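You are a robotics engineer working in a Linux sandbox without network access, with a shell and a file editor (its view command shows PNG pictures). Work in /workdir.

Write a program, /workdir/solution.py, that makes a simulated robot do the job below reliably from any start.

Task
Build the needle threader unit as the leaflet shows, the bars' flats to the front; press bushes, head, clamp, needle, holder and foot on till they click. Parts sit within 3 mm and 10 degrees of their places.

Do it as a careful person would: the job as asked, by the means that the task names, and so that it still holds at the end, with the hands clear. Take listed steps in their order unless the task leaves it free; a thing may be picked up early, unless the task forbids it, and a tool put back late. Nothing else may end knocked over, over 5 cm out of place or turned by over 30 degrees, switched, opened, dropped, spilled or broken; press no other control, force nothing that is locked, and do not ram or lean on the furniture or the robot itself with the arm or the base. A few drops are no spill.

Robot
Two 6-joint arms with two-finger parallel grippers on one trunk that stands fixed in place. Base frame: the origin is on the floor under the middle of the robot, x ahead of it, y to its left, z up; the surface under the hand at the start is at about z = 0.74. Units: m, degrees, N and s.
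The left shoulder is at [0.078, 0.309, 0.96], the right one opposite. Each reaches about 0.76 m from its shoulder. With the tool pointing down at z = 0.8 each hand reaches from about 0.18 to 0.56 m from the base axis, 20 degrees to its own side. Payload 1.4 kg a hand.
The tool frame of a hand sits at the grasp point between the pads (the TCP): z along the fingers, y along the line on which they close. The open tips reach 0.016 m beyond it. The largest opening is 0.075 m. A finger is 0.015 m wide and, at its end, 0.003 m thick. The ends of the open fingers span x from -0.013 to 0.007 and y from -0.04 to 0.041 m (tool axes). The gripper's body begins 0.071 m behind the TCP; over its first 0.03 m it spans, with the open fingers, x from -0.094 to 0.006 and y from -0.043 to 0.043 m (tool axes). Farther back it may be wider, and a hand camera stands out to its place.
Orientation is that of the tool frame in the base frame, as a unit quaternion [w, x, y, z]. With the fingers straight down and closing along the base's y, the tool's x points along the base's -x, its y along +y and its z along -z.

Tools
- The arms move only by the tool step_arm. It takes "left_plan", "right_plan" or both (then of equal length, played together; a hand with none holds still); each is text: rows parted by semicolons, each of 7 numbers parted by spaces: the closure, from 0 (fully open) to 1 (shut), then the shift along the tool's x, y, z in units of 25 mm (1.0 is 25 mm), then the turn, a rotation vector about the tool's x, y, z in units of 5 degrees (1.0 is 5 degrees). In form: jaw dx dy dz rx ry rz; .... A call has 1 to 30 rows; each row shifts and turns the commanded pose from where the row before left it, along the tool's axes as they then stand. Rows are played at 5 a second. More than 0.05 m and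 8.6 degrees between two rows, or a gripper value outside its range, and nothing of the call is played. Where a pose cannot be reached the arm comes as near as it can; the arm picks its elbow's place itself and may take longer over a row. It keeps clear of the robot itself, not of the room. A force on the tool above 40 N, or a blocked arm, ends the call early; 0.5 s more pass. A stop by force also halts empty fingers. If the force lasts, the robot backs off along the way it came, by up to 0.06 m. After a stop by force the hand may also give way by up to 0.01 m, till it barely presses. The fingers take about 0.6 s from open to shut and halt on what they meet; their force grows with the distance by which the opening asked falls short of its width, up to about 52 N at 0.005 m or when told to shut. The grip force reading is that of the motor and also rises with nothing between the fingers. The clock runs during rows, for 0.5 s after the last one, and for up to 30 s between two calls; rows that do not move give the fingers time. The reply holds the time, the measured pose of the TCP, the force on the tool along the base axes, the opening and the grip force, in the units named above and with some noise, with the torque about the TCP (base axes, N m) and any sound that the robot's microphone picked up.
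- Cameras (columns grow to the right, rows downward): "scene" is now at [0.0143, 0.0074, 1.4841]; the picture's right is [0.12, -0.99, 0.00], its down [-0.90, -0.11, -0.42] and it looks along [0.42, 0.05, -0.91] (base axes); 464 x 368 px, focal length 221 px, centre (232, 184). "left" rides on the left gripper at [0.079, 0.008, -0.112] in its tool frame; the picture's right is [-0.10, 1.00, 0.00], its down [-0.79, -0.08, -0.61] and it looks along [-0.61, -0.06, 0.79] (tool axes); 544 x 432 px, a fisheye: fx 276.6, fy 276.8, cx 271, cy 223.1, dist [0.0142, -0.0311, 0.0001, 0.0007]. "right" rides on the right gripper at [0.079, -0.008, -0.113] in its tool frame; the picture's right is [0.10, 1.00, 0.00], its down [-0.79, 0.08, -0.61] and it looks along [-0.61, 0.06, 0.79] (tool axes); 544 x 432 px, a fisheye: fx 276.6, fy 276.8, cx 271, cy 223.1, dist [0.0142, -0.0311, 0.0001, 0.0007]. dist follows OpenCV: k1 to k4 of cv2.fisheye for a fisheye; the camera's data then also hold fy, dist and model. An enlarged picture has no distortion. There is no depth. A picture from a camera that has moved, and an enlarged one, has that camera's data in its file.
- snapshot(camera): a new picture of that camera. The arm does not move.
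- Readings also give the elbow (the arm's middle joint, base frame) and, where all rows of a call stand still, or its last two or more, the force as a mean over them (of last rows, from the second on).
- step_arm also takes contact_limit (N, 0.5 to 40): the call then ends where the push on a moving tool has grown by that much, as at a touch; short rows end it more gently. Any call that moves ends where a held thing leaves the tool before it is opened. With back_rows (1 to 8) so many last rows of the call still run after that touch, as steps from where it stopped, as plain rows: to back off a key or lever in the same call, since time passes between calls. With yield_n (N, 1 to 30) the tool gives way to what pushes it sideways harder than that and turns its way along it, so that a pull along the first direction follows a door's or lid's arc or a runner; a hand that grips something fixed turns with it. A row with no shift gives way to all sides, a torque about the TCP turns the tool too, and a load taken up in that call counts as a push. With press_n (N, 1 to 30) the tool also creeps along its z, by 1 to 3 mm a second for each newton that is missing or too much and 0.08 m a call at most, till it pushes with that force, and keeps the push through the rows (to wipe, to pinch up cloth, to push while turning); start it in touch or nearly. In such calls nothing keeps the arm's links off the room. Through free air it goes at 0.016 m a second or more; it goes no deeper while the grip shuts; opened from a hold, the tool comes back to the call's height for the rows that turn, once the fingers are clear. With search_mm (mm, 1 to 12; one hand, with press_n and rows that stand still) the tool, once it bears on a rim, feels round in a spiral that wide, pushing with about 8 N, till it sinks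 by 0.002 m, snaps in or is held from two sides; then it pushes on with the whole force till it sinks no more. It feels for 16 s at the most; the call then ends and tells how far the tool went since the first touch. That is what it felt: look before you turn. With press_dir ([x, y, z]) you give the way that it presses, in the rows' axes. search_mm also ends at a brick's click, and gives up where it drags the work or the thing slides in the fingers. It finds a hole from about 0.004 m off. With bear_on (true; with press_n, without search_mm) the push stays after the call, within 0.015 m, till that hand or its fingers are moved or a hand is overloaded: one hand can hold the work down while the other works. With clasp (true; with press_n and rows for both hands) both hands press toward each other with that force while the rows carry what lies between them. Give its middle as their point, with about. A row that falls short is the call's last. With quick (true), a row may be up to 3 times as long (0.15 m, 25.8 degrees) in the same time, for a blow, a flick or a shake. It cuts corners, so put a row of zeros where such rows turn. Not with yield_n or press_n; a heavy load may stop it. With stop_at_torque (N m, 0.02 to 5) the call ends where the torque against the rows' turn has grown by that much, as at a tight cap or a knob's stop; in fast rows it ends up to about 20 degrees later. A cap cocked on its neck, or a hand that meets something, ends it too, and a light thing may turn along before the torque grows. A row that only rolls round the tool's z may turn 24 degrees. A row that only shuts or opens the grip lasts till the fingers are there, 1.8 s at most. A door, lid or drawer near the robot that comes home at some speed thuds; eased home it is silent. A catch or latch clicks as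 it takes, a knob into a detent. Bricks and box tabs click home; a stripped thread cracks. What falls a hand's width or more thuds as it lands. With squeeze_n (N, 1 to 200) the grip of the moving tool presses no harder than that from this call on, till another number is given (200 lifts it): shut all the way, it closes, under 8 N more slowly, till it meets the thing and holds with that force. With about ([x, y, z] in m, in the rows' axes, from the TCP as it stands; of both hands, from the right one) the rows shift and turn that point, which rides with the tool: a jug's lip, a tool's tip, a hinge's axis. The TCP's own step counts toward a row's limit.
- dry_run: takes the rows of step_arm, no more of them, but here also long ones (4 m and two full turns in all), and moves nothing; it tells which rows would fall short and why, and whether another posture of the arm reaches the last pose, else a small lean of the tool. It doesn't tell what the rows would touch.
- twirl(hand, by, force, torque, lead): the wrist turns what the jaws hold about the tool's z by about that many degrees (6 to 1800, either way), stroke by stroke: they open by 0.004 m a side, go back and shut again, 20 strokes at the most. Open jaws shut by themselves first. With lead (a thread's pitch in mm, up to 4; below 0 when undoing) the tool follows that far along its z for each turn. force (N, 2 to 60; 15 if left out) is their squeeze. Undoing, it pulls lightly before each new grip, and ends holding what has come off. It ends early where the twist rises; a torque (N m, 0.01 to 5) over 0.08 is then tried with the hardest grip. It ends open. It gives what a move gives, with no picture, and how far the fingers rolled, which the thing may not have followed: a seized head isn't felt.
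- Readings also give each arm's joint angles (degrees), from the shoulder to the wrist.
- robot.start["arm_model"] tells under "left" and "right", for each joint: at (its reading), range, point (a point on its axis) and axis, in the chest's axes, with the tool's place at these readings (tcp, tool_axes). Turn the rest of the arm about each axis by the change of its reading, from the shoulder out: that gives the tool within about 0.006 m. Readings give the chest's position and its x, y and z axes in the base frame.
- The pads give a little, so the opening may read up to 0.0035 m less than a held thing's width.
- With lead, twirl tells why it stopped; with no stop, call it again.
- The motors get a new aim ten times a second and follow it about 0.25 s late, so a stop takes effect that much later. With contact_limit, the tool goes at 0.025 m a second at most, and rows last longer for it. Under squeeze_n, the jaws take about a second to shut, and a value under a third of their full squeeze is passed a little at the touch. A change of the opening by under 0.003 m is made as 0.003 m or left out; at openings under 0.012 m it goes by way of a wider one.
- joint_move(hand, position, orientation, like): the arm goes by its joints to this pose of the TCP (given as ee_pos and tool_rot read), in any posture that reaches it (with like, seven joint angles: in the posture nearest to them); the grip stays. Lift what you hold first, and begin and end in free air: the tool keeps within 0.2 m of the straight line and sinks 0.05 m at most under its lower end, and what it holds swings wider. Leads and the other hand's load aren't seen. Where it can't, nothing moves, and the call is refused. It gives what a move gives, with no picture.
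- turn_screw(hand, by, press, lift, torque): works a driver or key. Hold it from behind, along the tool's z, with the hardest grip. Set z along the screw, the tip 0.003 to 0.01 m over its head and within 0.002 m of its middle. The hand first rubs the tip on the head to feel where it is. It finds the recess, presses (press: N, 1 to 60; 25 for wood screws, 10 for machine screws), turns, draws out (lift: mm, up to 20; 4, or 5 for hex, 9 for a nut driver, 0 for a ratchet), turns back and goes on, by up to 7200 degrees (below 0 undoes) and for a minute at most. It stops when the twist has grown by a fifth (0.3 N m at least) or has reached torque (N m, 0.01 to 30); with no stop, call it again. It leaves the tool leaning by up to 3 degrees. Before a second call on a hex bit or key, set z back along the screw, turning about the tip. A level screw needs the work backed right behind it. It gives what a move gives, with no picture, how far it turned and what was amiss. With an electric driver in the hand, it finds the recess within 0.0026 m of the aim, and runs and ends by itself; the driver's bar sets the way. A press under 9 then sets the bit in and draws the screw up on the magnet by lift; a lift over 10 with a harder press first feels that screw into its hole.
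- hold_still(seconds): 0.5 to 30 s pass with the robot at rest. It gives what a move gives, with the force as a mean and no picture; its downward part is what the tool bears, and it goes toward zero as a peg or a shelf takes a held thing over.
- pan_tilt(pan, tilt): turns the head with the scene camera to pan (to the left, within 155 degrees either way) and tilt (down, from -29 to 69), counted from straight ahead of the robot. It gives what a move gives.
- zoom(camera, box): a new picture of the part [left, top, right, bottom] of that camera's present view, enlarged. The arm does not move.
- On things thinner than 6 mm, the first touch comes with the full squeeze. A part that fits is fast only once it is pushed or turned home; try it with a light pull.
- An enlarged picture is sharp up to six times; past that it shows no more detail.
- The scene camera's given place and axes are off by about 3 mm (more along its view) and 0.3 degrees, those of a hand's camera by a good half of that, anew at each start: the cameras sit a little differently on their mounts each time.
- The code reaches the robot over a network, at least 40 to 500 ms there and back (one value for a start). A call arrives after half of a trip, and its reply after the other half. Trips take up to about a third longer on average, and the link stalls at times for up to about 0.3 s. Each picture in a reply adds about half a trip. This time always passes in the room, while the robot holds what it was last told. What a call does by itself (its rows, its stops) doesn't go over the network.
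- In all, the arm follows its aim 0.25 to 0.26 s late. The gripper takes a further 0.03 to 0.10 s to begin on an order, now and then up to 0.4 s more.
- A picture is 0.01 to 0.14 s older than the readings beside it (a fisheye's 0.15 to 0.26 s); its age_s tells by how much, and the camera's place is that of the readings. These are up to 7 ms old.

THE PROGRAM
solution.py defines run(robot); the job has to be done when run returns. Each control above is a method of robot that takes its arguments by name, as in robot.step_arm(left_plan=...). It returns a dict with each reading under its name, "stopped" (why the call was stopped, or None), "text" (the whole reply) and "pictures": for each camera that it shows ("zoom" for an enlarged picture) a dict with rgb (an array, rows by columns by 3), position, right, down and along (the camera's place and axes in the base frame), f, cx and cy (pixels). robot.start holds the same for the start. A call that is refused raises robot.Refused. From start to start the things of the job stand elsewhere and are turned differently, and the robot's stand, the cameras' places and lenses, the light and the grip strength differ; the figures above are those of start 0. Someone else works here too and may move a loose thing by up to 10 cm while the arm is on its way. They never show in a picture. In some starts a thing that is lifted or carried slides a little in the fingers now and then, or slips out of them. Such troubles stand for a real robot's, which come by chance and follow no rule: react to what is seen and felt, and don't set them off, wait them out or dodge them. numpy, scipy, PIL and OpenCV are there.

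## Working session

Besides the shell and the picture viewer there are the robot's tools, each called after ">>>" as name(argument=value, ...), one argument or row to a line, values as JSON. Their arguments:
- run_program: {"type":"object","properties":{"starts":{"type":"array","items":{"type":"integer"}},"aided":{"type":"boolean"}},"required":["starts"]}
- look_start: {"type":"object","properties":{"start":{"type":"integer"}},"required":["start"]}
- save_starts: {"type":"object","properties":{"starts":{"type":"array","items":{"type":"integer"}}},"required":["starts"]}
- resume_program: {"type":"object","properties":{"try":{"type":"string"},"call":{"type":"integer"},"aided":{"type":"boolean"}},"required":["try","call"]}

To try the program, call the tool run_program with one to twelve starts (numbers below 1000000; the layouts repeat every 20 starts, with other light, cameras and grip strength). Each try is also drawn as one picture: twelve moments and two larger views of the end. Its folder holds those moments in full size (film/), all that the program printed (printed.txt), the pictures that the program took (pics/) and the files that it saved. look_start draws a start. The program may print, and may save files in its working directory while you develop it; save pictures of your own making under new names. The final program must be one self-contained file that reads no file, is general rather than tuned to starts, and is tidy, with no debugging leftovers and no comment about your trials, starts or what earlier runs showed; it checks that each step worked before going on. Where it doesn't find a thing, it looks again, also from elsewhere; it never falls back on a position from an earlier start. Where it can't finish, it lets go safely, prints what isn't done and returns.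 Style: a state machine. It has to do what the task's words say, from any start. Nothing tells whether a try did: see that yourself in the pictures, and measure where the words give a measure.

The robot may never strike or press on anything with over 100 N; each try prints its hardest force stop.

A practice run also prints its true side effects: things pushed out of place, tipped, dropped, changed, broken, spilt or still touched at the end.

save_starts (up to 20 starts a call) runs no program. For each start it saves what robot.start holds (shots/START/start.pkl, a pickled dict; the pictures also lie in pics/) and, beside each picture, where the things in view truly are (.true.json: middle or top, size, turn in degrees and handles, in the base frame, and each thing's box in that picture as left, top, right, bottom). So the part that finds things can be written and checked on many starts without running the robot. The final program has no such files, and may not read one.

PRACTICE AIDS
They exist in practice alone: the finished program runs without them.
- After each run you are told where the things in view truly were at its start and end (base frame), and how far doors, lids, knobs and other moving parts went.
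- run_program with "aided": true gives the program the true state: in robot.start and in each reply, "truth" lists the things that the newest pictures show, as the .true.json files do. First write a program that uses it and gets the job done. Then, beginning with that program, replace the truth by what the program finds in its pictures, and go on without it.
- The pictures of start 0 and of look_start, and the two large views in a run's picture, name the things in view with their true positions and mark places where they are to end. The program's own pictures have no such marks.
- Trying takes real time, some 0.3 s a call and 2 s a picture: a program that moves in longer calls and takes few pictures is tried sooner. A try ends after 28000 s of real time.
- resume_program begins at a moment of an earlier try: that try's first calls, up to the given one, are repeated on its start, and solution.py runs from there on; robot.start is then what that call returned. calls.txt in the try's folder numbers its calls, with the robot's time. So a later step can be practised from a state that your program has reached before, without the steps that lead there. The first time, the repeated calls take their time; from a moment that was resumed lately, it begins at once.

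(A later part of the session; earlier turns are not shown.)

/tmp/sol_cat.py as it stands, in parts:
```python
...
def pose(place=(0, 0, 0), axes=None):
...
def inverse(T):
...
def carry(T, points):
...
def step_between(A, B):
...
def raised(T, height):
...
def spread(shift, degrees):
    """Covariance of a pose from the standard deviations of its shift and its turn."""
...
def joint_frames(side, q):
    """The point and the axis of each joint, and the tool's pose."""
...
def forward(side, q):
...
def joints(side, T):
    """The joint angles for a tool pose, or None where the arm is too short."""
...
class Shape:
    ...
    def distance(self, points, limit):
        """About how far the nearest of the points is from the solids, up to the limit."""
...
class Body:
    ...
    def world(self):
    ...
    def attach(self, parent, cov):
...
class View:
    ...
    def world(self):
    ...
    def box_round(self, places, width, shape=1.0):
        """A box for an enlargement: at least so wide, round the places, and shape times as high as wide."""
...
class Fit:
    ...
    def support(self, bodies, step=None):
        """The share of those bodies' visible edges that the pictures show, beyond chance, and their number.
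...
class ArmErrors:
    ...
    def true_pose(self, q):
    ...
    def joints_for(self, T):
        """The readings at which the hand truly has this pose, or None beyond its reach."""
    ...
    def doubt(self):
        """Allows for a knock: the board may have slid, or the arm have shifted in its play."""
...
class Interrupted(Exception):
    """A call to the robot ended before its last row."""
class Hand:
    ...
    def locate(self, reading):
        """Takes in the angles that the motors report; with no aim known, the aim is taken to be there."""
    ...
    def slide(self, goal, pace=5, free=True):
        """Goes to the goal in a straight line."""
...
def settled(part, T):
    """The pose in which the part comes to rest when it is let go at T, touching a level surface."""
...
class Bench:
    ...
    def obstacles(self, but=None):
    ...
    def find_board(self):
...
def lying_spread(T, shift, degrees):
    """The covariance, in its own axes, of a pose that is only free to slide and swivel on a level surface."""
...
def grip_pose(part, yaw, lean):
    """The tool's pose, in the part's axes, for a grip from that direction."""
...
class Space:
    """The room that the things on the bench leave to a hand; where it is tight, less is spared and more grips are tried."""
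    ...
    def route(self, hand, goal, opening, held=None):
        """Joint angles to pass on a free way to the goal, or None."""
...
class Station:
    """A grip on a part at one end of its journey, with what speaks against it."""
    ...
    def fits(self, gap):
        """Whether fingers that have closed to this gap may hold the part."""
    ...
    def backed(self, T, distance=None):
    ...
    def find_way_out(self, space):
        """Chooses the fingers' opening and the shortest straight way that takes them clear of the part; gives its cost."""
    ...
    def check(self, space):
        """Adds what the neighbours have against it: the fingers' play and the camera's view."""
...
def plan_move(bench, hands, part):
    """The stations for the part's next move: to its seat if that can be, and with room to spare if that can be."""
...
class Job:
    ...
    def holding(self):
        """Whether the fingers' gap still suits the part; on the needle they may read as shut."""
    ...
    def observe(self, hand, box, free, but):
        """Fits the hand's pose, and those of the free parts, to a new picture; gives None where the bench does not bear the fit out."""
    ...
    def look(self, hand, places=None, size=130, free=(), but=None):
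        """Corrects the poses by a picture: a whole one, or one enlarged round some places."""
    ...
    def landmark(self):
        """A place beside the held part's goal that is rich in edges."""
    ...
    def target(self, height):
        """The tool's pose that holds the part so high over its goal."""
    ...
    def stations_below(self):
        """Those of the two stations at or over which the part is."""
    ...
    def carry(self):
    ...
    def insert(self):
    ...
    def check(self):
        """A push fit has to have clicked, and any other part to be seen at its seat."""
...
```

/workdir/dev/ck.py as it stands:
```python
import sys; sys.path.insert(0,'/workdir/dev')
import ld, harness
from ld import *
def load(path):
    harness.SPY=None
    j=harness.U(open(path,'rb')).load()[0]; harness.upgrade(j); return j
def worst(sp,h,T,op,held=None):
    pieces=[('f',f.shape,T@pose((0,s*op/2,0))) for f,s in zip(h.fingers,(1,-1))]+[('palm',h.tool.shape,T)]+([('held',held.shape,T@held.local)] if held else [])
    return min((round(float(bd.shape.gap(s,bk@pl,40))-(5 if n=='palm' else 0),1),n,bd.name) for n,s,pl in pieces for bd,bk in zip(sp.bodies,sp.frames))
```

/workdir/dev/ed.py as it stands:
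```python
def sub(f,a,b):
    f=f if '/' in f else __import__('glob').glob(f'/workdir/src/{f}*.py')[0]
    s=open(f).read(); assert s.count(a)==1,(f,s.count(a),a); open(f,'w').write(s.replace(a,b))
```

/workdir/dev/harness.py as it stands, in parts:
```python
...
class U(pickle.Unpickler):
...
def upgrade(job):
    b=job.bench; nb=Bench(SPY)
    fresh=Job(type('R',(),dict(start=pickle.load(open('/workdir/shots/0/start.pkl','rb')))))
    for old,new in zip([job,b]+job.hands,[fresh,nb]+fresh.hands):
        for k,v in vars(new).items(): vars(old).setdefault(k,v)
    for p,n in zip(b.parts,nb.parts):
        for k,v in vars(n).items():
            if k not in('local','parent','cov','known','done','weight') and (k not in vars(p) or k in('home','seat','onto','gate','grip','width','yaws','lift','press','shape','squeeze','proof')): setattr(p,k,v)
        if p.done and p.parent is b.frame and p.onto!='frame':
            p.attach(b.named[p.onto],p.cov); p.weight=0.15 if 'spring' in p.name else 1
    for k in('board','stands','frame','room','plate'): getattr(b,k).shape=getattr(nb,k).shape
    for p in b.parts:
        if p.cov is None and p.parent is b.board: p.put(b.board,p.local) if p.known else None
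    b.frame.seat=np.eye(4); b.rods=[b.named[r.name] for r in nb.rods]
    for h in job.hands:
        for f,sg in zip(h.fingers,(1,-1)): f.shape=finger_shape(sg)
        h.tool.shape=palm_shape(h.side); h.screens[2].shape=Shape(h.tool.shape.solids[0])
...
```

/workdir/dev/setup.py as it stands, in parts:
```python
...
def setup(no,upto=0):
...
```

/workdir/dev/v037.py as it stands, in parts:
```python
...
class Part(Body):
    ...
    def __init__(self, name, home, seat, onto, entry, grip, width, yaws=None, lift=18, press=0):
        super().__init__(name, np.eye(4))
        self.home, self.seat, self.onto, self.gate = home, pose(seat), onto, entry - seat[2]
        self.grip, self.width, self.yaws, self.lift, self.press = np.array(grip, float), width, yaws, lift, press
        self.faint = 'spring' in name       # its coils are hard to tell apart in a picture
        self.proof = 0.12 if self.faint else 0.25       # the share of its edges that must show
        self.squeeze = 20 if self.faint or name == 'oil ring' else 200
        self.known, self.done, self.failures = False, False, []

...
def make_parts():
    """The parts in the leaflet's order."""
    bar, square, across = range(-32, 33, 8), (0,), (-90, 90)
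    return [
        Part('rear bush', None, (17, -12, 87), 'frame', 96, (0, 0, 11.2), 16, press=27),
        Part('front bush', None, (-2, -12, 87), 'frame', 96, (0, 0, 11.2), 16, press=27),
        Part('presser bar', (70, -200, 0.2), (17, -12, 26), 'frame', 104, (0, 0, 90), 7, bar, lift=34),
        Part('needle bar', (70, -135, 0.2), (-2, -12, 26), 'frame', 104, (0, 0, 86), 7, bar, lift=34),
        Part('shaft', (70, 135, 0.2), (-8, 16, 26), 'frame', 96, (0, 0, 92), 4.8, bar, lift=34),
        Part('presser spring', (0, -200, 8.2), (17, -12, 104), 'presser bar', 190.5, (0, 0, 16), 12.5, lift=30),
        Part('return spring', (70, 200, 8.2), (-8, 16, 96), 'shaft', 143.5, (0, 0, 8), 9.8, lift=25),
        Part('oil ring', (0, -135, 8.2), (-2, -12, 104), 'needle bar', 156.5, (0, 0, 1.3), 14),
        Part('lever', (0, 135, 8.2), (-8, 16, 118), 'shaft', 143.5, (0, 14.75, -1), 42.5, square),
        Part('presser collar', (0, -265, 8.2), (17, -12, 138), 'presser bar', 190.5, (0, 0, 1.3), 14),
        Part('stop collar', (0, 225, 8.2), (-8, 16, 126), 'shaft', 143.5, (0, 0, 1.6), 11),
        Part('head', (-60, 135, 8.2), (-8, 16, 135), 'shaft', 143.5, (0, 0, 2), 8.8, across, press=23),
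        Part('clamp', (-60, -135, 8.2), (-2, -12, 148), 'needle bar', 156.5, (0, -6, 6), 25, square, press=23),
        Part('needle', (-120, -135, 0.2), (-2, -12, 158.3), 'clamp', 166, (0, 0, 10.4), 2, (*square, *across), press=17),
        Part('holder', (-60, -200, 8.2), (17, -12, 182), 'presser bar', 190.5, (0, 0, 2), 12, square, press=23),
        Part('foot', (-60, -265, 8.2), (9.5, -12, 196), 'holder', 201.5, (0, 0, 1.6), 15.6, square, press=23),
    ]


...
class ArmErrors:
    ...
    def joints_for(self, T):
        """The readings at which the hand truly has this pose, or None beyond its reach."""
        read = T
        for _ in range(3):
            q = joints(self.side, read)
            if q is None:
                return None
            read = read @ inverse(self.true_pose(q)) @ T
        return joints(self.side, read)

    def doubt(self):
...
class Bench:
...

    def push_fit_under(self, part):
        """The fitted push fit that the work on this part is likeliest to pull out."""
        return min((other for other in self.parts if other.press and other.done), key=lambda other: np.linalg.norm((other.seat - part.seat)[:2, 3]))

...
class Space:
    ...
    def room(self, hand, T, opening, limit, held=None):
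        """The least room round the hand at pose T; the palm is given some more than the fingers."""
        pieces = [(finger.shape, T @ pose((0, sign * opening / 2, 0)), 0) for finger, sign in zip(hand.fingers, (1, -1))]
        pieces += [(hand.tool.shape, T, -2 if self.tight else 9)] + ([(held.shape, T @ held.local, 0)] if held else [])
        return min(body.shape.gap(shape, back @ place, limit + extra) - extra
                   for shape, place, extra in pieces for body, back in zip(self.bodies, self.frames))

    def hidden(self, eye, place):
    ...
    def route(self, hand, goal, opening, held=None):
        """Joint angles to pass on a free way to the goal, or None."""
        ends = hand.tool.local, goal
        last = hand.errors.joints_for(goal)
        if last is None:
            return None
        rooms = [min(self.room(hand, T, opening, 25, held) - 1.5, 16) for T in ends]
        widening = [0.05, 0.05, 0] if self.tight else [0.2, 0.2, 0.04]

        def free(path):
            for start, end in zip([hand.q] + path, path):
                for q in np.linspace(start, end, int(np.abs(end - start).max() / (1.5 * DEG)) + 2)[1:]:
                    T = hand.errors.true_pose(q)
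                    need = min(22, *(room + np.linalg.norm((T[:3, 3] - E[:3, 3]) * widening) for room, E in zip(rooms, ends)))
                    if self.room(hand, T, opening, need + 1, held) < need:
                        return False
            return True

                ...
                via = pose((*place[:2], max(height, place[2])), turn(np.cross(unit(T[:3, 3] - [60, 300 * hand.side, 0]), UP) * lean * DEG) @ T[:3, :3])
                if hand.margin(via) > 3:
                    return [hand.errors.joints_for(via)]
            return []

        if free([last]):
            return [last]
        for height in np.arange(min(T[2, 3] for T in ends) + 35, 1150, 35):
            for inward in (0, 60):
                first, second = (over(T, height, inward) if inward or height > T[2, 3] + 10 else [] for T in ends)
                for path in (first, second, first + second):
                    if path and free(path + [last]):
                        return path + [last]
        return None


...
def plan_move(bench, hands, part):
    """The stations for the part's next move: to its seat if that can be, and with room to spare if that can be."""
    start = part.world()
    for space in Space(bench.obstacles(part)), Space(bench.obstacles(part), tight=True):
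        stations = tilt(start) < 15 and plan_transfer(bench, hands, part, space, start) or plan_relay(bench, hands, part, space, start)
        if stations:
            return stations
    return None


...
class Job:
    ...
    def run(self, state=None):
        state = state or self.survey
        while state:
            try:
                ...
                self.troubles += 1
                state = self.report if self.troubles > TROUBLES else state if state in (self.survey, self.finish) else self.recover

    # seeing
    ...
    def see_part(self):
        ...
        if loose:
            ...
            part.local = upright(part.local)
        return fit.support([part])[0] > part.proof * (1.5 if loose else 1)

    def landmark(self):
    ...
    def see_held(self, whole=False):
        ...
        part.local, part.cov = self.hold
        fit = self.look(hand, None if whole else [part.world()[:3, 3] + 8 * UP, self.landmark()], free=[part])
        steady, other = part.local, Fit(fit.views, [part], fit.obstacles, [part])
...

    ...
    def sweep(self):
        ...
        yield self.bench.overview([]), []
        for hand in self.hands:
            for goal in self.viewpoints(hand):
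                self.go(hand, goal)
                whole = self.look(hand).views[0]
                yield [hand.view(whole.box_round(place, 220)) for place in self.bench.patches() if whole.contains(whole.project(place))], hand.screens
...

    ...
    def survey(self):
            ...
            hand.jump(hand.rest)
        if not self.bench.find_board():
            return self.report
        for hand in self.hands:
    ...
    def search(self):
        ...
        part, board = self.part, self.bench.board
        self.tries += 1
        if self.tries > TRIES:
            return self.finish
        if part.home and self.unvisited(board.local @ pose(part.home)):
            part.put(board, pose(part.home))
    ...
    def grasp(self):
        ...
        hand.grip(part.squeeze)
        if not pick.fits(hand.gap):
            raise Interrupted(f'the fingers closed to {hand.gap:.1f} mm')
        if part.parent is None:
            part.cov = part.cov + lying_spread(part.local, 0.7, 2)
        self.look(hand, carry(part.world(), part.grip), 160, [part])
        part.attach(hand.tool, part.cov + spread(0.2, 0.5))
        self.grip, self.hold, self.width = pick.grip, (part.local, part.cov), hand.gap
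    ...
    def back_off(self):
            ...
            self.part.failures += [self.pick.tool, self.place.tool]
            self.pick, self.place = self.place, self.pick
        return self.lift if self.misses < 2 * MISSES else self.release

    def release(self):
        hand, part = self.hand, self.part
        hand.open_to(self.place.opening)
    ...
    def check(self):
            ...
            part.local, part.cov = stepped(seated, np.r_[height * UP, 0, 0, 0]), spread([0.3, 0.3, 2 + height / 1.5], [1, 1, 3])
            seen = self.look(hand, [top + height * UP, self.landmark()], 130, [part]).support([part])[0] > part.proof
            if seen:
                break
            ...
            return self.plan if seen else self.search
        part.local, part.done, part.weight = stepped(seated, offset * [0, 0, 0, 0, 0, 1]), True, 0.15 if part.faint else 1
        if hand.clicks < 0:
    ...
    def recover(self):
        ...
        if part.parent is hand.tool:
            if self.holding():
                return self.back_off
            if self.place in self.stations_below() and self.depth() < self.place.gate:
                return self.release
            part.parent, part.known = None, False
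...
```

View /tmp/a.png

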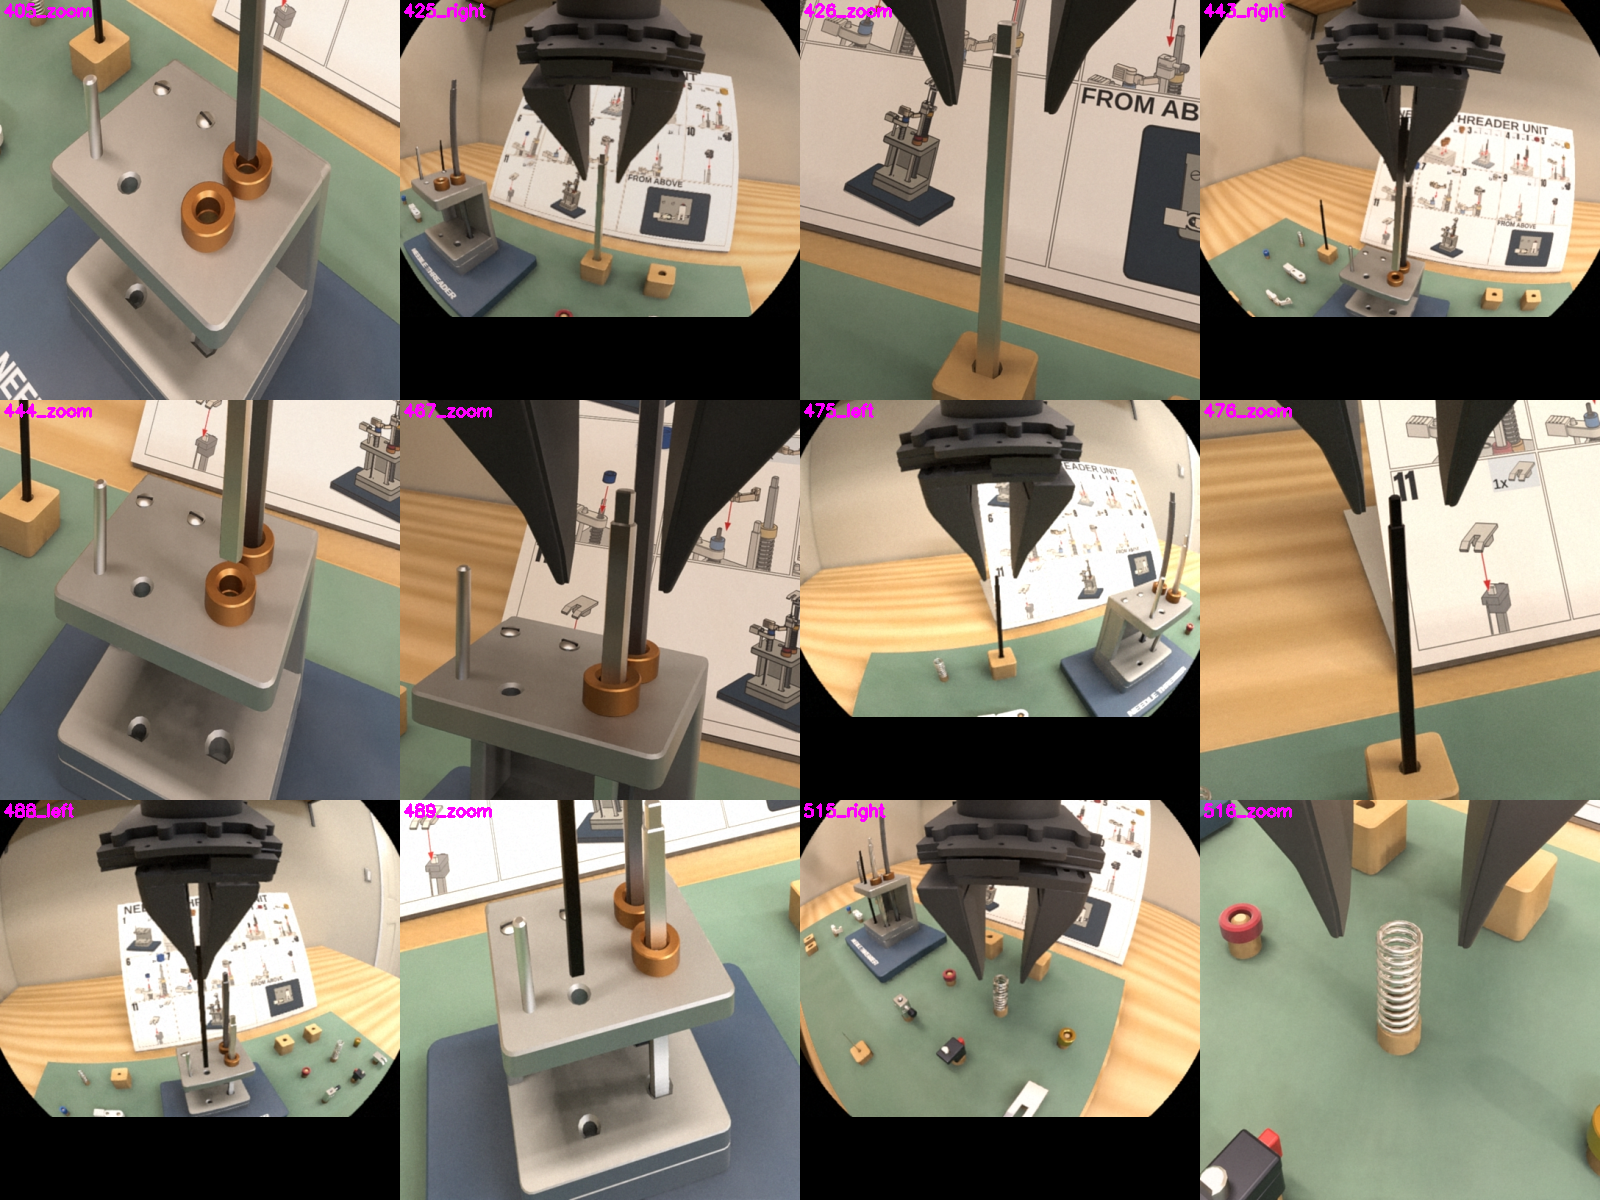

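```bash
cd /workdir; cat > /tmp/p.py <<'E'
import sys,glob; sys.path.insert(0,'/workdir/dev')
from ck import *
np.set_printoptions(precision=2,suppress=True,linewidth=170)
j=load(glob.glob('/workdir/runs/038_start419/ck/*plan_presser_collar*')[0]); b=j.bench; p=j.part
for q in b.parts:
    if q.done: print(q.name,harness.deg(step_between(q.seat,inverse(b.frame.world())@q.world())))
sp=Space(b.obstacles(p)); seat=b.frame.world()@p.seat
for h in j.hands:
  for lean in (0,8,16,20,25,30,35,40,45,50):
    row=[]
    for yaw in range(-90,91,15):
        s=Station(h,p,seat,grip_pose(p,yaw,lean),p.gate+12,True)
        if s.cost==np.inf: row.append('  . '); continue
        s.check(sp); row.append('%4.0f'%s.cost if s.cost<np.inf else '  x ')
    pk=[]
    for yaw in range(-90,91,15):
        s=Station(h,p,p.world(),grip_pose(p,yaw,lean),p.lift)
        if s.cost==np.inf: pk.append('  . '); continue
        s.check(sp); pk.append('%4.0f'%s.cost if s.cost<np.inf else '  x ')
    if any('.' not in r for r in row): print(h.name[0],'%2d'%lean,''.join(row),'|',''.join(pk))
E
python3 /tmp/p.py
```

```text
rear bush [ -0.    -0.     0.     0.     0.   -14.79]
front bush [-0.    0.    0.    0.    0.   -0.66]
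presser bar [-0.03 -0.06 -0.   -0.85  0.09 -1.  ]
needle bar [0.15 0.26 0.01 0.11 0.24 1.36]
shaft [ 0.02  0.12 -0.02 -0.06 -0.09  1.09]
presser spring [ 0.09  1.1  -0.01 -0.81  0.48 40.64]
return spring [ -0.08   0.2   -0.02   0.11  -0.07 -86.97]
oil ring [ 0.48  0.12  0.01  0.19  0.22 32.45]
lever [-0.12  0.22 -0.02 -0.12  0.13  5.81]
l 20   .   .   x   14  x   x   x   x   22  .   .   .   .  |   .   .   .   .   .   .   .   .   .   .   .   .   . 
l 25   .   x   x    8  x   x   x   x   11  x   .   .   .  |   .   .   .   .   .   .   .   .   .   .   .   .   . 
l 30   .   x   x   x   x   x   x   x    7  x   .   .   .  |   .   .   .    7   9  .   .   .   .   .   .   .   . 
l 35   x   x   x   x   x   x   x   x    6  x   .   .   .  |   .    5   3   3   3   5  .   .   .   .   .   .   . 
l 40   x   x   x   x   x   x   x   x   x   x   .   .   .  |    7   3   3   2   2   3   5  .   .   .   .   .   . 
l 45   x   x   x   x   x   x   x   x   x   x   .   .   .  |    4  x   x    2   2   3   4  .   .   .   .   .   . 
l 50   x   x   x   x   x   x   x   x   x   x   .   .   .  |    4  x   x   x    2   3   3   9  .   .   .   .   . 
r 50   .   .   .   .   .   .   .   .   x   x   x   .   .  |   .   .   x   x    3   2   2   2   2   2   2   3   4
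```

```bash
cd /workdir; cat >> /tmp/p.py <<'E'
h=j.hands[0]
for lean,yaw in ((40,-15),(40,0),(30,0),(30,15),(30,-15),(25,0),(45,0)):
    s=Station(h,p,seat,grip_pose(p,yaw,lean),p.gate+12,True); s.width=p.width
    print(lean,yaw,[(hh,)+worst(sp,h,raised(s.tool,hh),14)[::2] for hh in (0,6,12,24,36,48)],'way',s.find_way_out(sp))
E
python3 /tmp/p.py | tail -7
```

```text
40 -15 [(0, 0.9, 'needle bar'), (6, 1.6, 'presser bar'), (12, 1.6, 'presser bar'), (24, 1.4, 'presser bar'), (36, 1.3, 'presser bar'), (48, 2.1, 'presser bar')] way 0.8333333333333334
40 0 [(0, 1.7, 'presser bar'), (6, 1.6, 'presser bar'), (12, 1.5, 'presser bar'), (24, 1.3, 'presser bar'), (36, 1.3, 'presser bar'), (48, 2.1, 'presser bar')] way 0.8333333333333334
30 0 [(0, 1.7, 'presser bar'), (6, 1.6, 'presser bar'), (12, 1.5, 'presser bar'), (24, 1.4, 'presser bar'), (36, 1.3, 'presser bar'), (48, 2.1, 'presser bar')] way 0.8333333333333334
30 15 [(0, 1.8, 'presser bar'), (6, 1.7, 'presser bar'), (12, 1.6, 'presser bar'), (24, 1.5, 'presser bar'), (36, 1.4, 'presser bar'), (48, 2.2, 'presser bar')] way 0.8333333333333334
30 -15 [(0, 1.7, 'presser bar'), (6, 1.7, 'presser bar'), (12, 1.6, 'presser bar'), (24, 1.4, 'presser bar'), (36, 1.3, 'presser bar'), (48, 2.1, 'presser bar')] way 0.8333333333333334
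25 0 [(0, 1.7, 'presser bar'), (6, 1.6, 'presser bar'), (12, 1.5, 'presser bar'), (24, 1.4, 'presser bar'), (36, 1.3, 'presser bar'), (48, 2.1, 'presser bar')] way 0.8333333333333334
45 0 [(0, 1.6, 'presser bar'), (6, 1.6, 'presser bar'), (12, 1.5, 'presser bar'), (24, 1.3, 'presser bar'), (36, 1.3, 'presser bar'), (48, 2.1, 'presser bar')] way 0.8333333333333334
```

```bash
cd /workdir; cat > /tmp/p.py <<'E'
import sys,glob; sys.path.insert(0,'/workdir/dev')
from ck import *
np.set_printoptions(precision=1,suppress=True,linewidth=170)
j=load(glob.glob('/workdir/runs/038_start413/ck/*plan_lever*')[0]); b=j.bench; p=j.part
pick,place=plan_move(b,j.hands,p); h=pick.hand
print(h.name,h.q/DEG,h.tool.local[:3,3],h.gap,pick.opening,pick.stand_off,pick.way_out)
goal=pick.backed(p.world()@pick.grip); print(goal[:3,3],h.errors.joints_for(goal)/DEG)
q0=h.q.copy(); rng=np.random.default_rng(0)
sp=[Space(b.obstacles(),t) for t in (False,True)]
for gap in (h.gap,pick.opening):
  print('gap',gap,worst(sp[0],h,h.tool.local,gap),worst(sp[0],h,goal,gap))
  for k in range(6):
    h.q=q0+rng.normal(0,0.3*DEG,6)*(k>0); h.tool.local=h.errors.true_pose(h.q); t0=time.time()
    r=[s.route(h,goal,gap) for s in sp]; print(k,[None if x is None else [forward(h.side,q)[:3,3].round() for q in x[:-1]] for x in r],'%.0f'%(time.time()-t0))
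E
python3 /tmp/p.py; tail -8 runs/037_start413/calls.txt | tr '\n' ';'; python3 dev/pv.py 037_start413 4 445 455 465 500
```

```text
left [-42.8   4.1 116.9  40.9  73.3 -40.8] [302.4  97.5 905.3] 28.1 56.5 35 [-0.2 -0.   1. ]
[333.8 259.3 806.7] [-11.4   1.2 151.9  -6.2  83.1 -11.6]
gap 28.1 (20.2, 'f', 'shaft') (10.0, 'palm', 'plate')
0 [None, [array([ 313.,   96., 1125.])]] 7
1 [None, [array([ 316.,   97., 1090.])]] 6
2 [None, [array([ 313.,   91., 1125.])]] 7
3 [None, [array([ 312.,   99., 1090.])]] 7
4 [None, [array([ 316.,   96., 1125.])]] 7
5 [None, [array([ 311.,   95., 1125.])]] 8
gap 56.5 (20.9, 'f', 'shaft') (10.0, 'palm', 'plate')
0 [None, [array([ 343.,  256., 1123.])]] 8
1 [None, [array([ 343.,  256., 1123.])]] 7
2 [None, [array([ 315.,   98., 1125.]), array([ 343.,  256., 1123.])]] 7
3 [None, [array([ 343.,  256., 1123.])]] 8
4 [None, [array([ 343.,  256., 1123.])]] 8
5 [None, [array([ 315.,   98., 1125.]), array([ 343.,  256., 1123.])]] 7
460 1210.0 s joint_move;461 1211.2 s step_arm;462 1217.9 s hold_still;463 1230.0 s joint_move;464 1231.2 s step_arm;465 1237.8 s hold_still;466 1251.0 s joint_move;467 1252.2 s step_arm;
```

View /workdir/runs/037_start413/film.png

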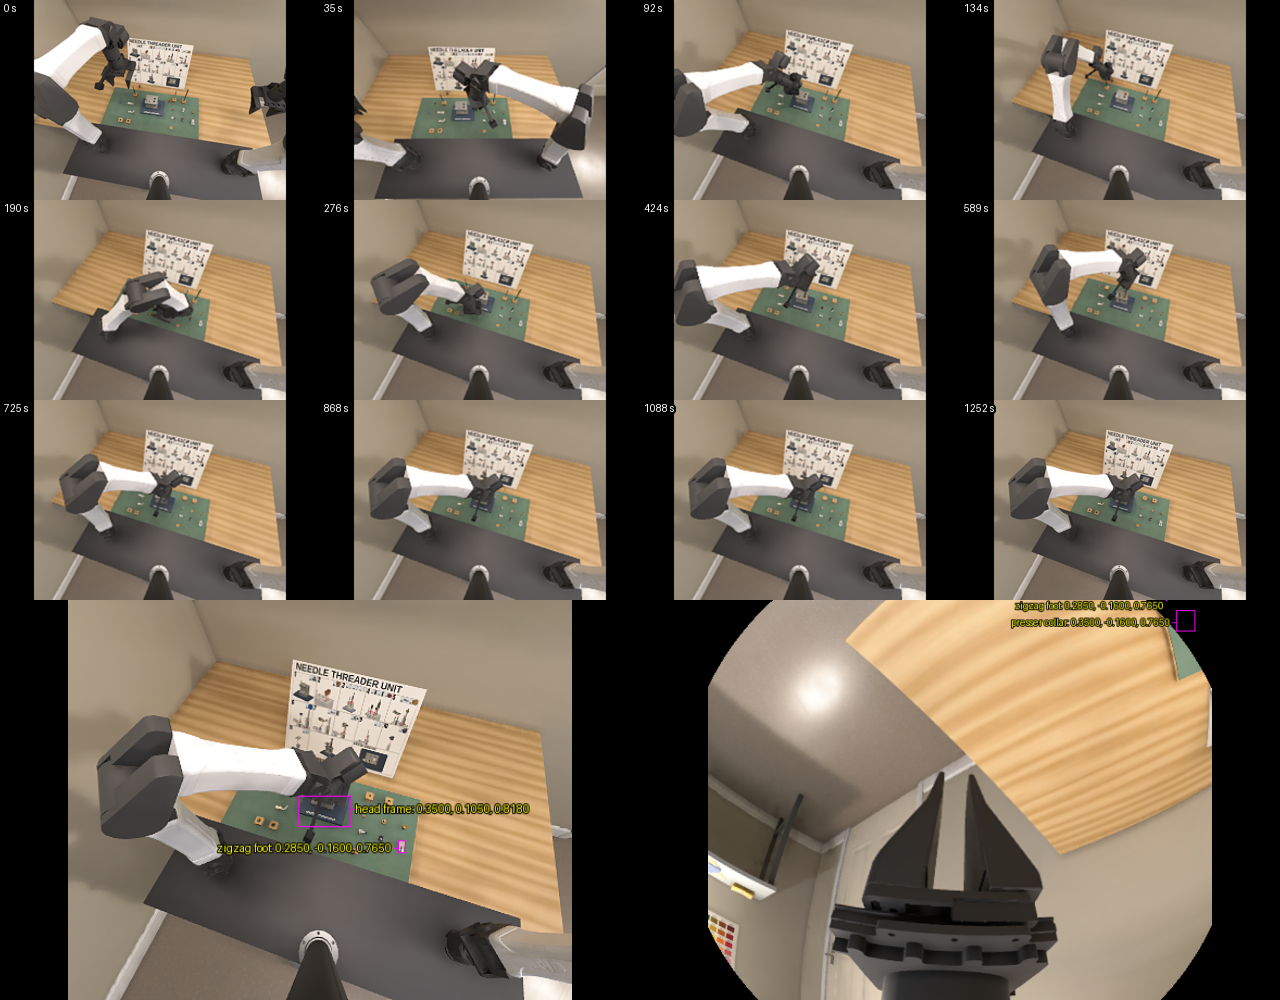

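```bash
cd /workdir; for r in 419 403 415; do ls runs/037_start$r/pics | grep png | awk -F_ '$1>44 && $1<250' | sed 's/.png//;s/_zoom//' | tr '\n' ' '; echo; echo; done
```

```text
050_left 051 052 056 059 063 068_left 069 076 093 098_left 099 100 109 114 124_scene 125 126 127 128 129 130 135_left 136 140_scene 141 142 143 144 145 146 151_left 152 156_scene 157 158 159 160 161 162 167_left 168 169 174_left 175 176 186 189 194_left 195 198 212_left 213 214 221 224 229_left 230 237 247_left 248 249 

047_left 048 049 058 064 075_scene 076 077 078 079 080 081 088_right 089 090 099 108 113_right 114 122 135 142_left 143 145 152 162 164 180_left 181 200 216 232 248 

048_right 049 054_scene 055 056 057 058 059 060 067_left 068 069 077 084 087 093_left 094 099 114_right 115 116 121_right 122 123 130 134 138 145_right 146 147_right 148 149_right 150 151_right 155_right 156 157_right 158 159_right 160 161_right 166_right 167 168_right 169 170_right 171 172_right 176_right 177 178_right 179 180_right 181 182_right 187_right 188 189_right 190 191_right 192 193_right 199_right 200 203 223_left 225 226 230 233 247_scene 248 249 
```

```bash
cd /workdir; python3 dev/pv.py 037_start419 5 99 109 114 135 152; cp /tmp/a.png /tmp/a1.png;  python3 dev/pv.py 037_start403 5 48 58 64 89 114; cp /tmp/a.png /tmp/a2.png; python3 dev/pv.py 037_start415 5 122 138 145 146 233; python3 -c "
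import cv2,numpy as np
cv2.imwrite('/tmp/a.png',cv2.resize(np.vstack([cv2.imread(f) for f in ('/tmp/a1.png','/tmp/a2.png','/tmp/a.png')]),None,fx=0.8,fy=0.8,interpolation=cv2.INTER_AREA))"
```

```text
(no output)
```

View /tmp/a.png

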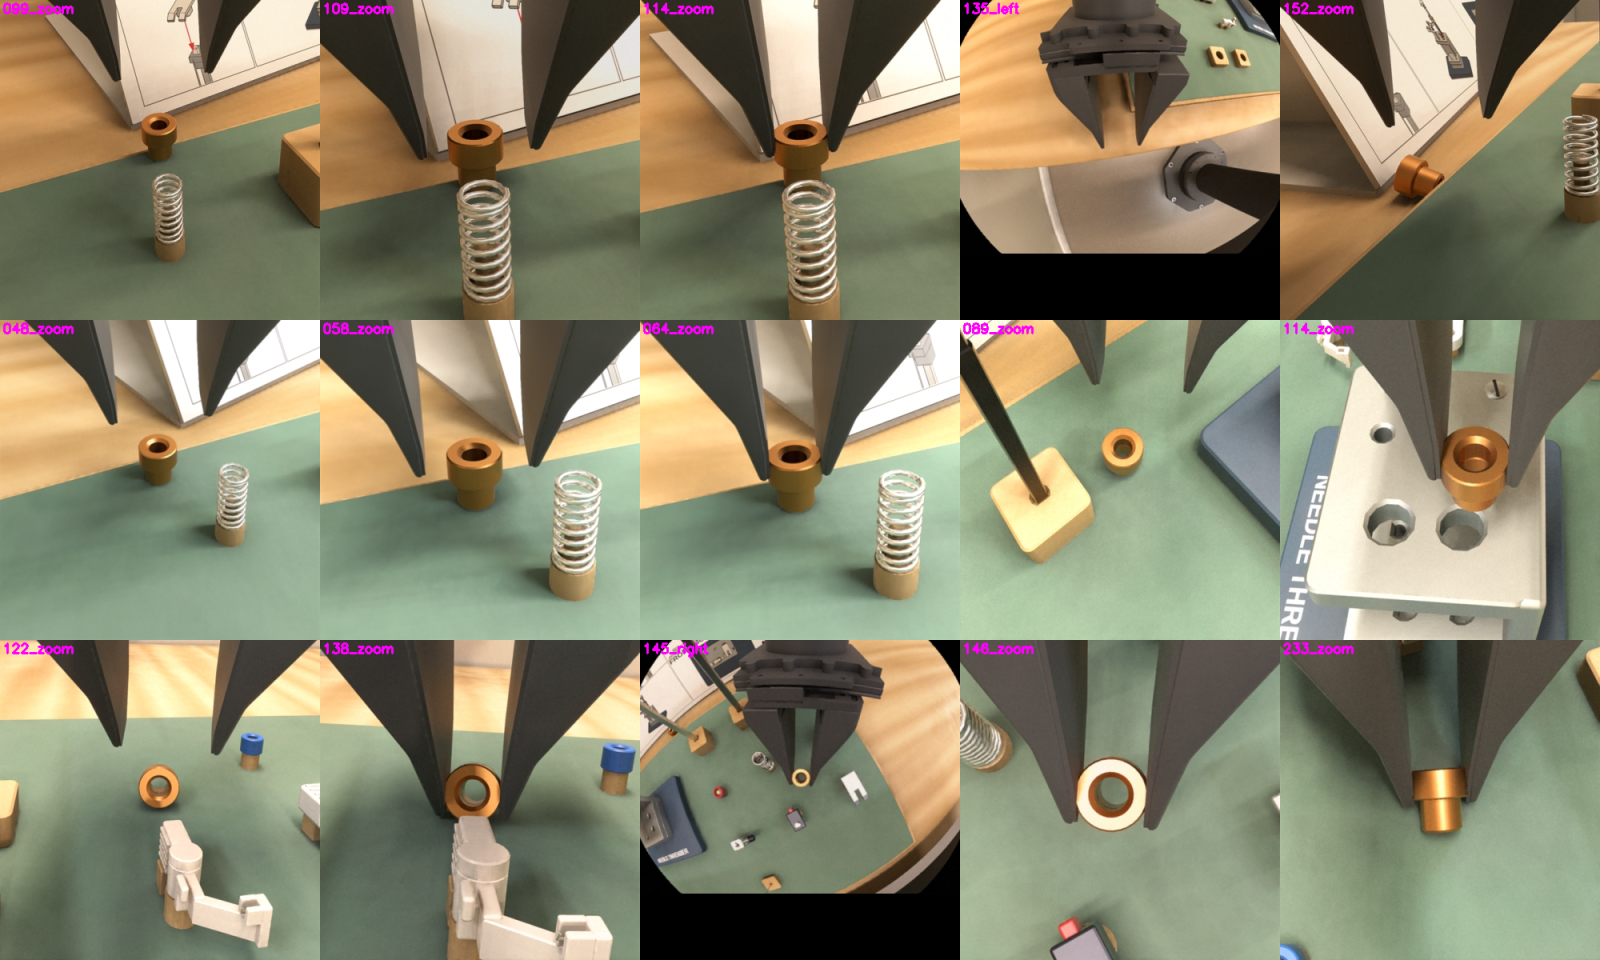

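```bash
cd /workdir; cat > dev/final.py <<'E'
import sys,glob,json,numpy as np
for r in sorted(sum((glob.glob('/workdir/runs/'+p+'*') for p in sys.argv[1:]),[])):
    last={}
    for f in sorted(glob.glob(r+'/pics/*.true.json'),key=lambda p:int(p.split('/')[-1].split('_')[0]))[-40:]:
        for t in json.load(open(f))['things']: last[t['name']]=t
    s=' '.join(f"{n.split()[-1][:6]}:{t.get('tilt',0)}" for n,t in last.items() if (t.get('tilt') or 0)>=3)
    y=' '.join(f"{n.split()[-1][:6]}:{t['yaw']+90:.0f}" for n,t in last.items() if n.split()[-1] in('bar','shaft','lever','head','clamp','needle','holder','foot') and abs(t['yaw']+90)>=5)
    print(r.split('/')[-1],'tilt',s,'| yaw',y)
E
python3 dev/final.py 036 038
```

```text
036_start301 tilt  | yaw 
036_start302 tilt  | yaw 
036_start304 tilt  | yaw 
036_start305 tilt  | yaw 
036_start308 tilt  | yaw 
036_start309 tilt  | yaw 
036_start310 tilt  | yaw 
036_start311 tilt  | yaw 
036_start312 tilt  | yaw 
036_start314 tilt  | yaw 
036_start316 tilt  | yaw 
036_start317 tilt  | yaw 
038_start403 tilt  | yaw 
038_start413 tilt  | yaw 
038_start415 tilt  | yaw 
038_start419 tilt  | yaw 
```

```bash
cd /workdir; ls runs/038_start419/pics | grep -c true; for r in runs/036_start3* runs/038_start41*; do echo -n "${r##*start}: "; grep "true lever" $r/log.txt | tail -1 | sed 's/.*yaw/lever yaw/' | tr '\n' ' '; grep "true stop collar" $r/log.txt | tail -1 | sed 's/.*true/ /'; done; python3 -c "
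import cv2
im=cv2.imread('runs/038_start419/film.png'); print(im.shape)"; ls runs/038_start419/pics | tail -3; python3 dev/pv.py 038_start413 3 9999 600 560
```

```text
0
301: lever yaw 0/6 tilt 8/5    stop collar [ 0.3 -0.4  0.1] yaw -45/-47 tilt 6/3 
302: lever yaw 0/5 tilt 8/5    stop collar [ 1.4 -1.5 -1.1] yaw -42/-49 tilt 6/3 
304: lever yaw 0/4 tilt 8/6    stop collar [-0.5 -0.3  0.3] yaw -45/-46 tilt 6/2 
305: 308: lever yaw 1/6 tilt 8/5    stop collar [ 1.1 -1.1 -0.3] yaw -39/-45 tilt 6/3 
309: lever yaw 0/6 tilt 8/5    stop collar [ 0.7 -0.4  0.1] yaw -47/-41 tilt 5/3 
310: lever yaw 0/5 tilt 8/5    stop collar [ 0.1 -0.5  0.1] yaw -59/-60 tilt 6/3 
311: lever yaw 1/7 tilt 8/5    stop collar [ 0.6 -0.9 -0.4] yaw -59/-59 tilt 6/3 
312: lever yaw 0/7 tilt 8/4    stop collar [ 0.3 -0.3  0.2] yaw -45/-45 tilt 6/3 
314: lever yaw 0/5 tilt 8/5    stop collar [ 0.3 -1.  -0.5] yaw -58/-64 tilt 6/3 
316: lever yaw 0/6 tilt 8/5    stop collar [ 0.2 -0.1  0.3] yaw -37/-47 tilt 5/2 
317: lever yaw 0/5 tilt 8/5    stop collar [ 0.7 -1.5 -1. ] yaw -15/-15 tilt 6/3 
413: lever yaw 0/6 tilt 8/4    stop collar [ 0.4 -0.6  0.1] yaw -44/-45 tilt 6/3 
415: lever yaw 0/7 tilt 8/4    stop collar [ 1.2 -1.1 -0.8] yaw -30/-33 tilt 6/3 
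419: lever yaw 0/6 tilt 8/5    stop collar [ 0.  -0.2  0.2] yaw -46/-47 tilt 5/3 
(1000, 1280, 3)
751_zoom.png
757_zoom.json
757_zoom.png
```

View /tmp/a.png

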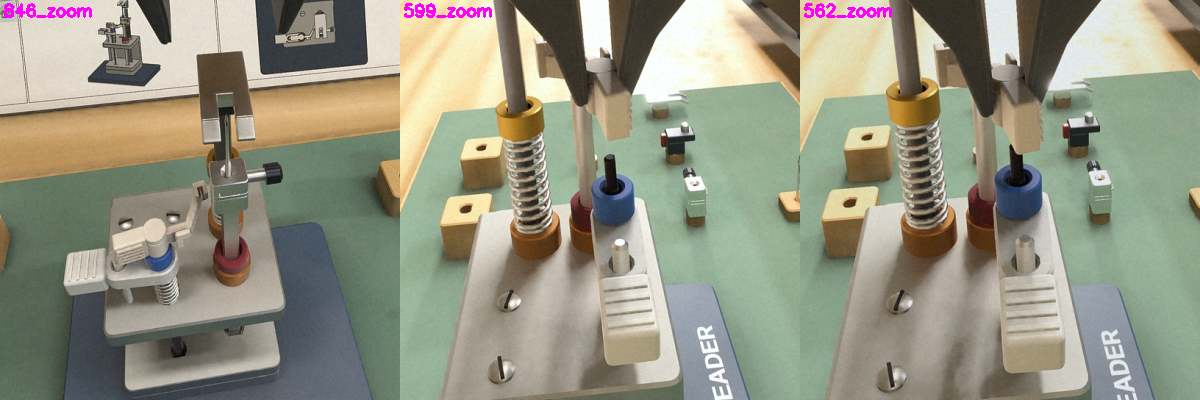

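```bash
cd /workdir; cat > /tmp/e.py <<'E'
import sys; sys.path.insert(0,'/workdir/dev')
from ed import sub
# parts
sub('s3','''        self.faint = 'spring' in name       # its coils are hard to tell apart in a picture
''','''        self.faint = 'spring' in name       # its coils are hard to tell apart in a picture
        self.weight = self.idle_weight = 0.15 if self.faint or name == 'lever' else 1      # how much it counts as a landmark
        self.roll = 7 if name == 'head' else 0      # how far, in degrees, closing fingers may turn it
''')
sub('s3',"143.5, (0, 0, 2), 8.8, across","143.5, (0, 1.8, 2), 8.8, across")
# room for the forearm, routes
sub('s7','''        return min(body.shape.gap(shape, back @ place, limit + extra) - extra
                   for shape, place, extra in pieces for body, back in zip(self.bodies, self.frames))
''','''        return min(self.arm_room(hand, T, limit), *(body.shape.gap(shape, back @ place, limit + extra) - extra
                                                    for shape, place, extra in pieces for body, back in zip(self.bodies, self.frames)))

    def arm_room(self, hand, T, limit):
        """The least room round the forearm and the wrist."""
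        q, radius = joints(hand.side, T @ hand.misread), 40 if self.tight else 48
        if q is None:
            return limit
        elbow, wrist, centre = joint_frames(hand.side, q)[0][2:5]
        points = np.r_[np.linspace(elbow, wrist, 9), np.linspace(wrist, centre, 3)[1:]]
        return min(body.shape.distance(carry(back, points), limit + radius) for body, back in zip(self.bodies, self.frames)) - radius
''')
sub('s7','''        widening = [0.05, 0.05, 0] if self.tight else [0.2, 0.2, 0.04]
''','''        ample, widening = (13, [0.05, 0.05, 0]) if self.tight else (22, [0.2, 0.2, 0.04])
''')
sub('s7','need = min(22, *','need = min(ample, *')
sub('s7','for inward in (0, 60):','for inward in (0, 60, -40):')
sub('s7','''    start = part.world()
    for space in''','''    start = part.world()
    for loose in bench.rods:
        loose.local = loose.seat if loose.done else loose.local
    for space in''')
# job
sub('s8','''                state = self.report if self.troubles > TROUBLES else state if state in (self.survey, self.finish) else self.recover
''','''                state = self.report if self.troubles > 2 * TROUBLES else state if state in (self.survey, self.finish) else self.recover

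    def spent(self):
        """Counts a try, and tells whether it is time to give up."""
        self.tries += 1
        return self.tries > TRIES or self.troubles > TROUBLES
''')
sub('s8','''        self.tries += 1
        if self.tries > TRIES:
            return self.finish
        if part.home''','''        if self.spent():
            return self.finish
        if part.home''')
sub('s8','''        self.tries += 1
        if self.tries > TRIES:
            return self.finish
        stations''','''        if self.spent():
            return self.finish
        stations''')
sub('s8','''        for _ in range(3):
            if fit := self.observe(hand, None if places is None else hand.lens.box_round(places, size), free, but):
                return fit
            hand.errors.doubt()
            if places is not None:
                self.observe(hand, None, (), but)
''','''        frame = self.bench.frame
        for attempt in range(3):
            if fit := self.observe(hand, None if places is None else hand.lens.box_round(places, size * (1 + attempt / 3)), free, but):
                return fit
            hand.errors.doubt()
            frame.cov = spread([6, 6, 0.05], [0.05, 0.05, 3])
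            self.observe(hand, None, [frame] if attempt else [], but)
''')
sub('s8','''        return fit.support([part])[0] > part.proof * (1.5 if loose else 1)
''','''        return fit.support([part])[0] > 1.5 * part.proof if loose else self.shows(fit)

    def shows(self, fit):
        """Whether the picture bears out that the part is on its stand or its seat; a spring is left for the fingers to feel."""
        return self.part.faint or fit.support([self.part])[0] > self.part.proof
''')
sub('s8','''self.landmark()], free=[part])''','''self.landmark()], 130 if self.place.fitting else 200, [part])''')
sub('s8','''        for hand in self.hands:
            hand.clicks = 0
        return self.finish if self.part is None else self.plan if self.part.known else self.search
''','''        if self.part is None:
            return self.finish
        self.part.weight = 1
        for hand in self.hands:
            hand.clicks = 0
        return self.plan if self.part.known else self.search
''')
sub('s8','''        if not pick.fits(hand.gap):
            raise Interrupted(f'the fingers closed to {hand.gap:.1f} mm')
        if part.parent is None:
            part.cov = part.cov + lying_spread(part.local, 0.7, 2)
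''','''        if not pick.fits(hand.gap):
            part.known = part.known and not part.faint
            self.vacant += [part.world()[:3, 3]] * part.faint
            raise Interrupted(f'the fingers closed to {hand.gap:.1f} mm')
        part.cov = part.cov + (lying_spread(part.local, 0.7, 2) if part.parent is None else spread(0, [0, 0, part.roll]))
''')
sub('s8','''            seen = self.look(hand, [top + height * UP, self.landmark()], 130, [part]).support([part])[0] > part.proof
            if seen:''','''            if seen := self.shows(self.look(hand, [top + height * UP, self.landmark()], 130, [part])):''')
sub('s8','True, 0.15 if part.faint else 1','True, part.idle_weight')
sub('s8','''            self.pick, self.place = self.place, self.pick
        return self.lift if self.misses < 2 * MISSES else self.release
''','''            self.pick, self.place = self.place, self.pick
        if self.misses == 2 * MISSES and self.place in self.stations_below():
            self.hand.slide(self.target(0), 3, free=False)
        return self.lift if self.misses < 2 * MISSES else self.release
''')
sub('s8','''            if self.holding():
                return self.back_off
''','''            if self.holding():
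                self.misses = self.misses if self.place.fitting else max(self.misses, MISSES - 2)
                return self.back_off
''')
sub('s8','''        if not self.bench.find_board():
            return self.report''','''        if self.troubles > TROUBLES or not self.bench.find_board():
            return self.report''')
sub('s6','''    def push_fit_under''','''    def push_fit_under''')
sub('dev/harness.py',"p.weight=0.15 if 'spring' in p.name else 1","p.weight=p.idle_weight")
E
python3 /tmp/e.py; cat > dev/routetest.py <<'E'
# offline: plan and route every part of a layout with arm errors taken from earlier runs
import sys,glob; sys.path.insert(0,'/workdir/dev')
from setup import *
import harness
harness.SPY=None
CK=sorted(glob.glob('/workdir/runs/03[68]_*/ck/*choose_holder*'))
for arg in sys.argv[1:]:
    no,k=map(int,arg.split(':')); b,H=setup(no); old=harness.U(open(CK[k%len(CK)],'rb')).load()[0]; rng=np.random.default_rng(k)
    for h,o in zip(H,old.hands):
        h.errors.state=o.errors.state.copy(); h.errors.last=None; h.aim=None; h.locate(h.rest)
    b.board.local=pose(b.board.local[:3,3]+rng.normal(0,[3,3,0]))
    for p in b.parts[:2]: p.known=p.known
    out=[]; t0=time.time()
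    def go(h,goal,gap,held,tag):
        for t in (False,True):
            r=Space(b.obstacles(held),t).route(h,goal,gap,held)
            if r: break
        if not r: out.append(f'NOWAY({tag})')
        elif t: out.append(f'tight({tag})')
        put(h,goal)
    def put(h,T): h.aim=None; h.locate(h.errors.joints_for(T))
    for p in b.parts:
        tag=''.join(w[:2] for w in p.name.split())
        for step in range(3):
            if not p.known: break
            pl=plan_move(b,H,p)
            if pl is None: out.append(f'NONE({tag})'); break
            a,c=pl; h=a.hand; o=H[h is H[0]]
            if np.abs(o.q-o.rest).max()>10*DEG: go(o,o.errors.true_pose(o.rest),25,None,tag+' park')
            go(h,a.backed(a.tool),a.opening,None,tag+' app')
            put(h,a.tool); p.attach(h.tool,None); put(h,raised(a.tool,a.rise))
            go(h,raised(c.tool,c.gate+12),p.width,p,tag+' carry')
            put(h,c.backed(c.tool))
            if c.fitting: break
            out.append(f'relay({tag})'); p.put(None,settled(p,c.place))
        p.parent=b.frame; p.local=p.seat; p.done=p.known=True
    for h in H:
        if np.abs(h.q-h.rest).max()>10*DEG: go(h,h.errors.true_pose(h.rest),25,None,'end')
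    print(arg,'%.0fs'%(time.time()-t0),*out,flush=True)
E
(python3 dev/routetest.py 13:0 19:1 3:2 0:3 1:4 2:5 4:6 5:7 7:8 9:9 > /tmp/r1.txt 2>&1 &) ; timeout 570 python3 dev/routetest.py 10:10 11:11 12:12 14:13 15:0 16:1 17:2 18:3 8:4 > /tmp/r2.txt 2>&1; cat /tmp/r1.txt /tmp/r2.txt | cut -c1-220
```

```text
13:0 148s relay(fo)
19:1 57s
3:2 111s
0:3 97s
1:4 79s
2:5 58s
10:10 80s
11:11 118s
12:12 79s
14:13 98s
15:0 107s
16:1 75s
```

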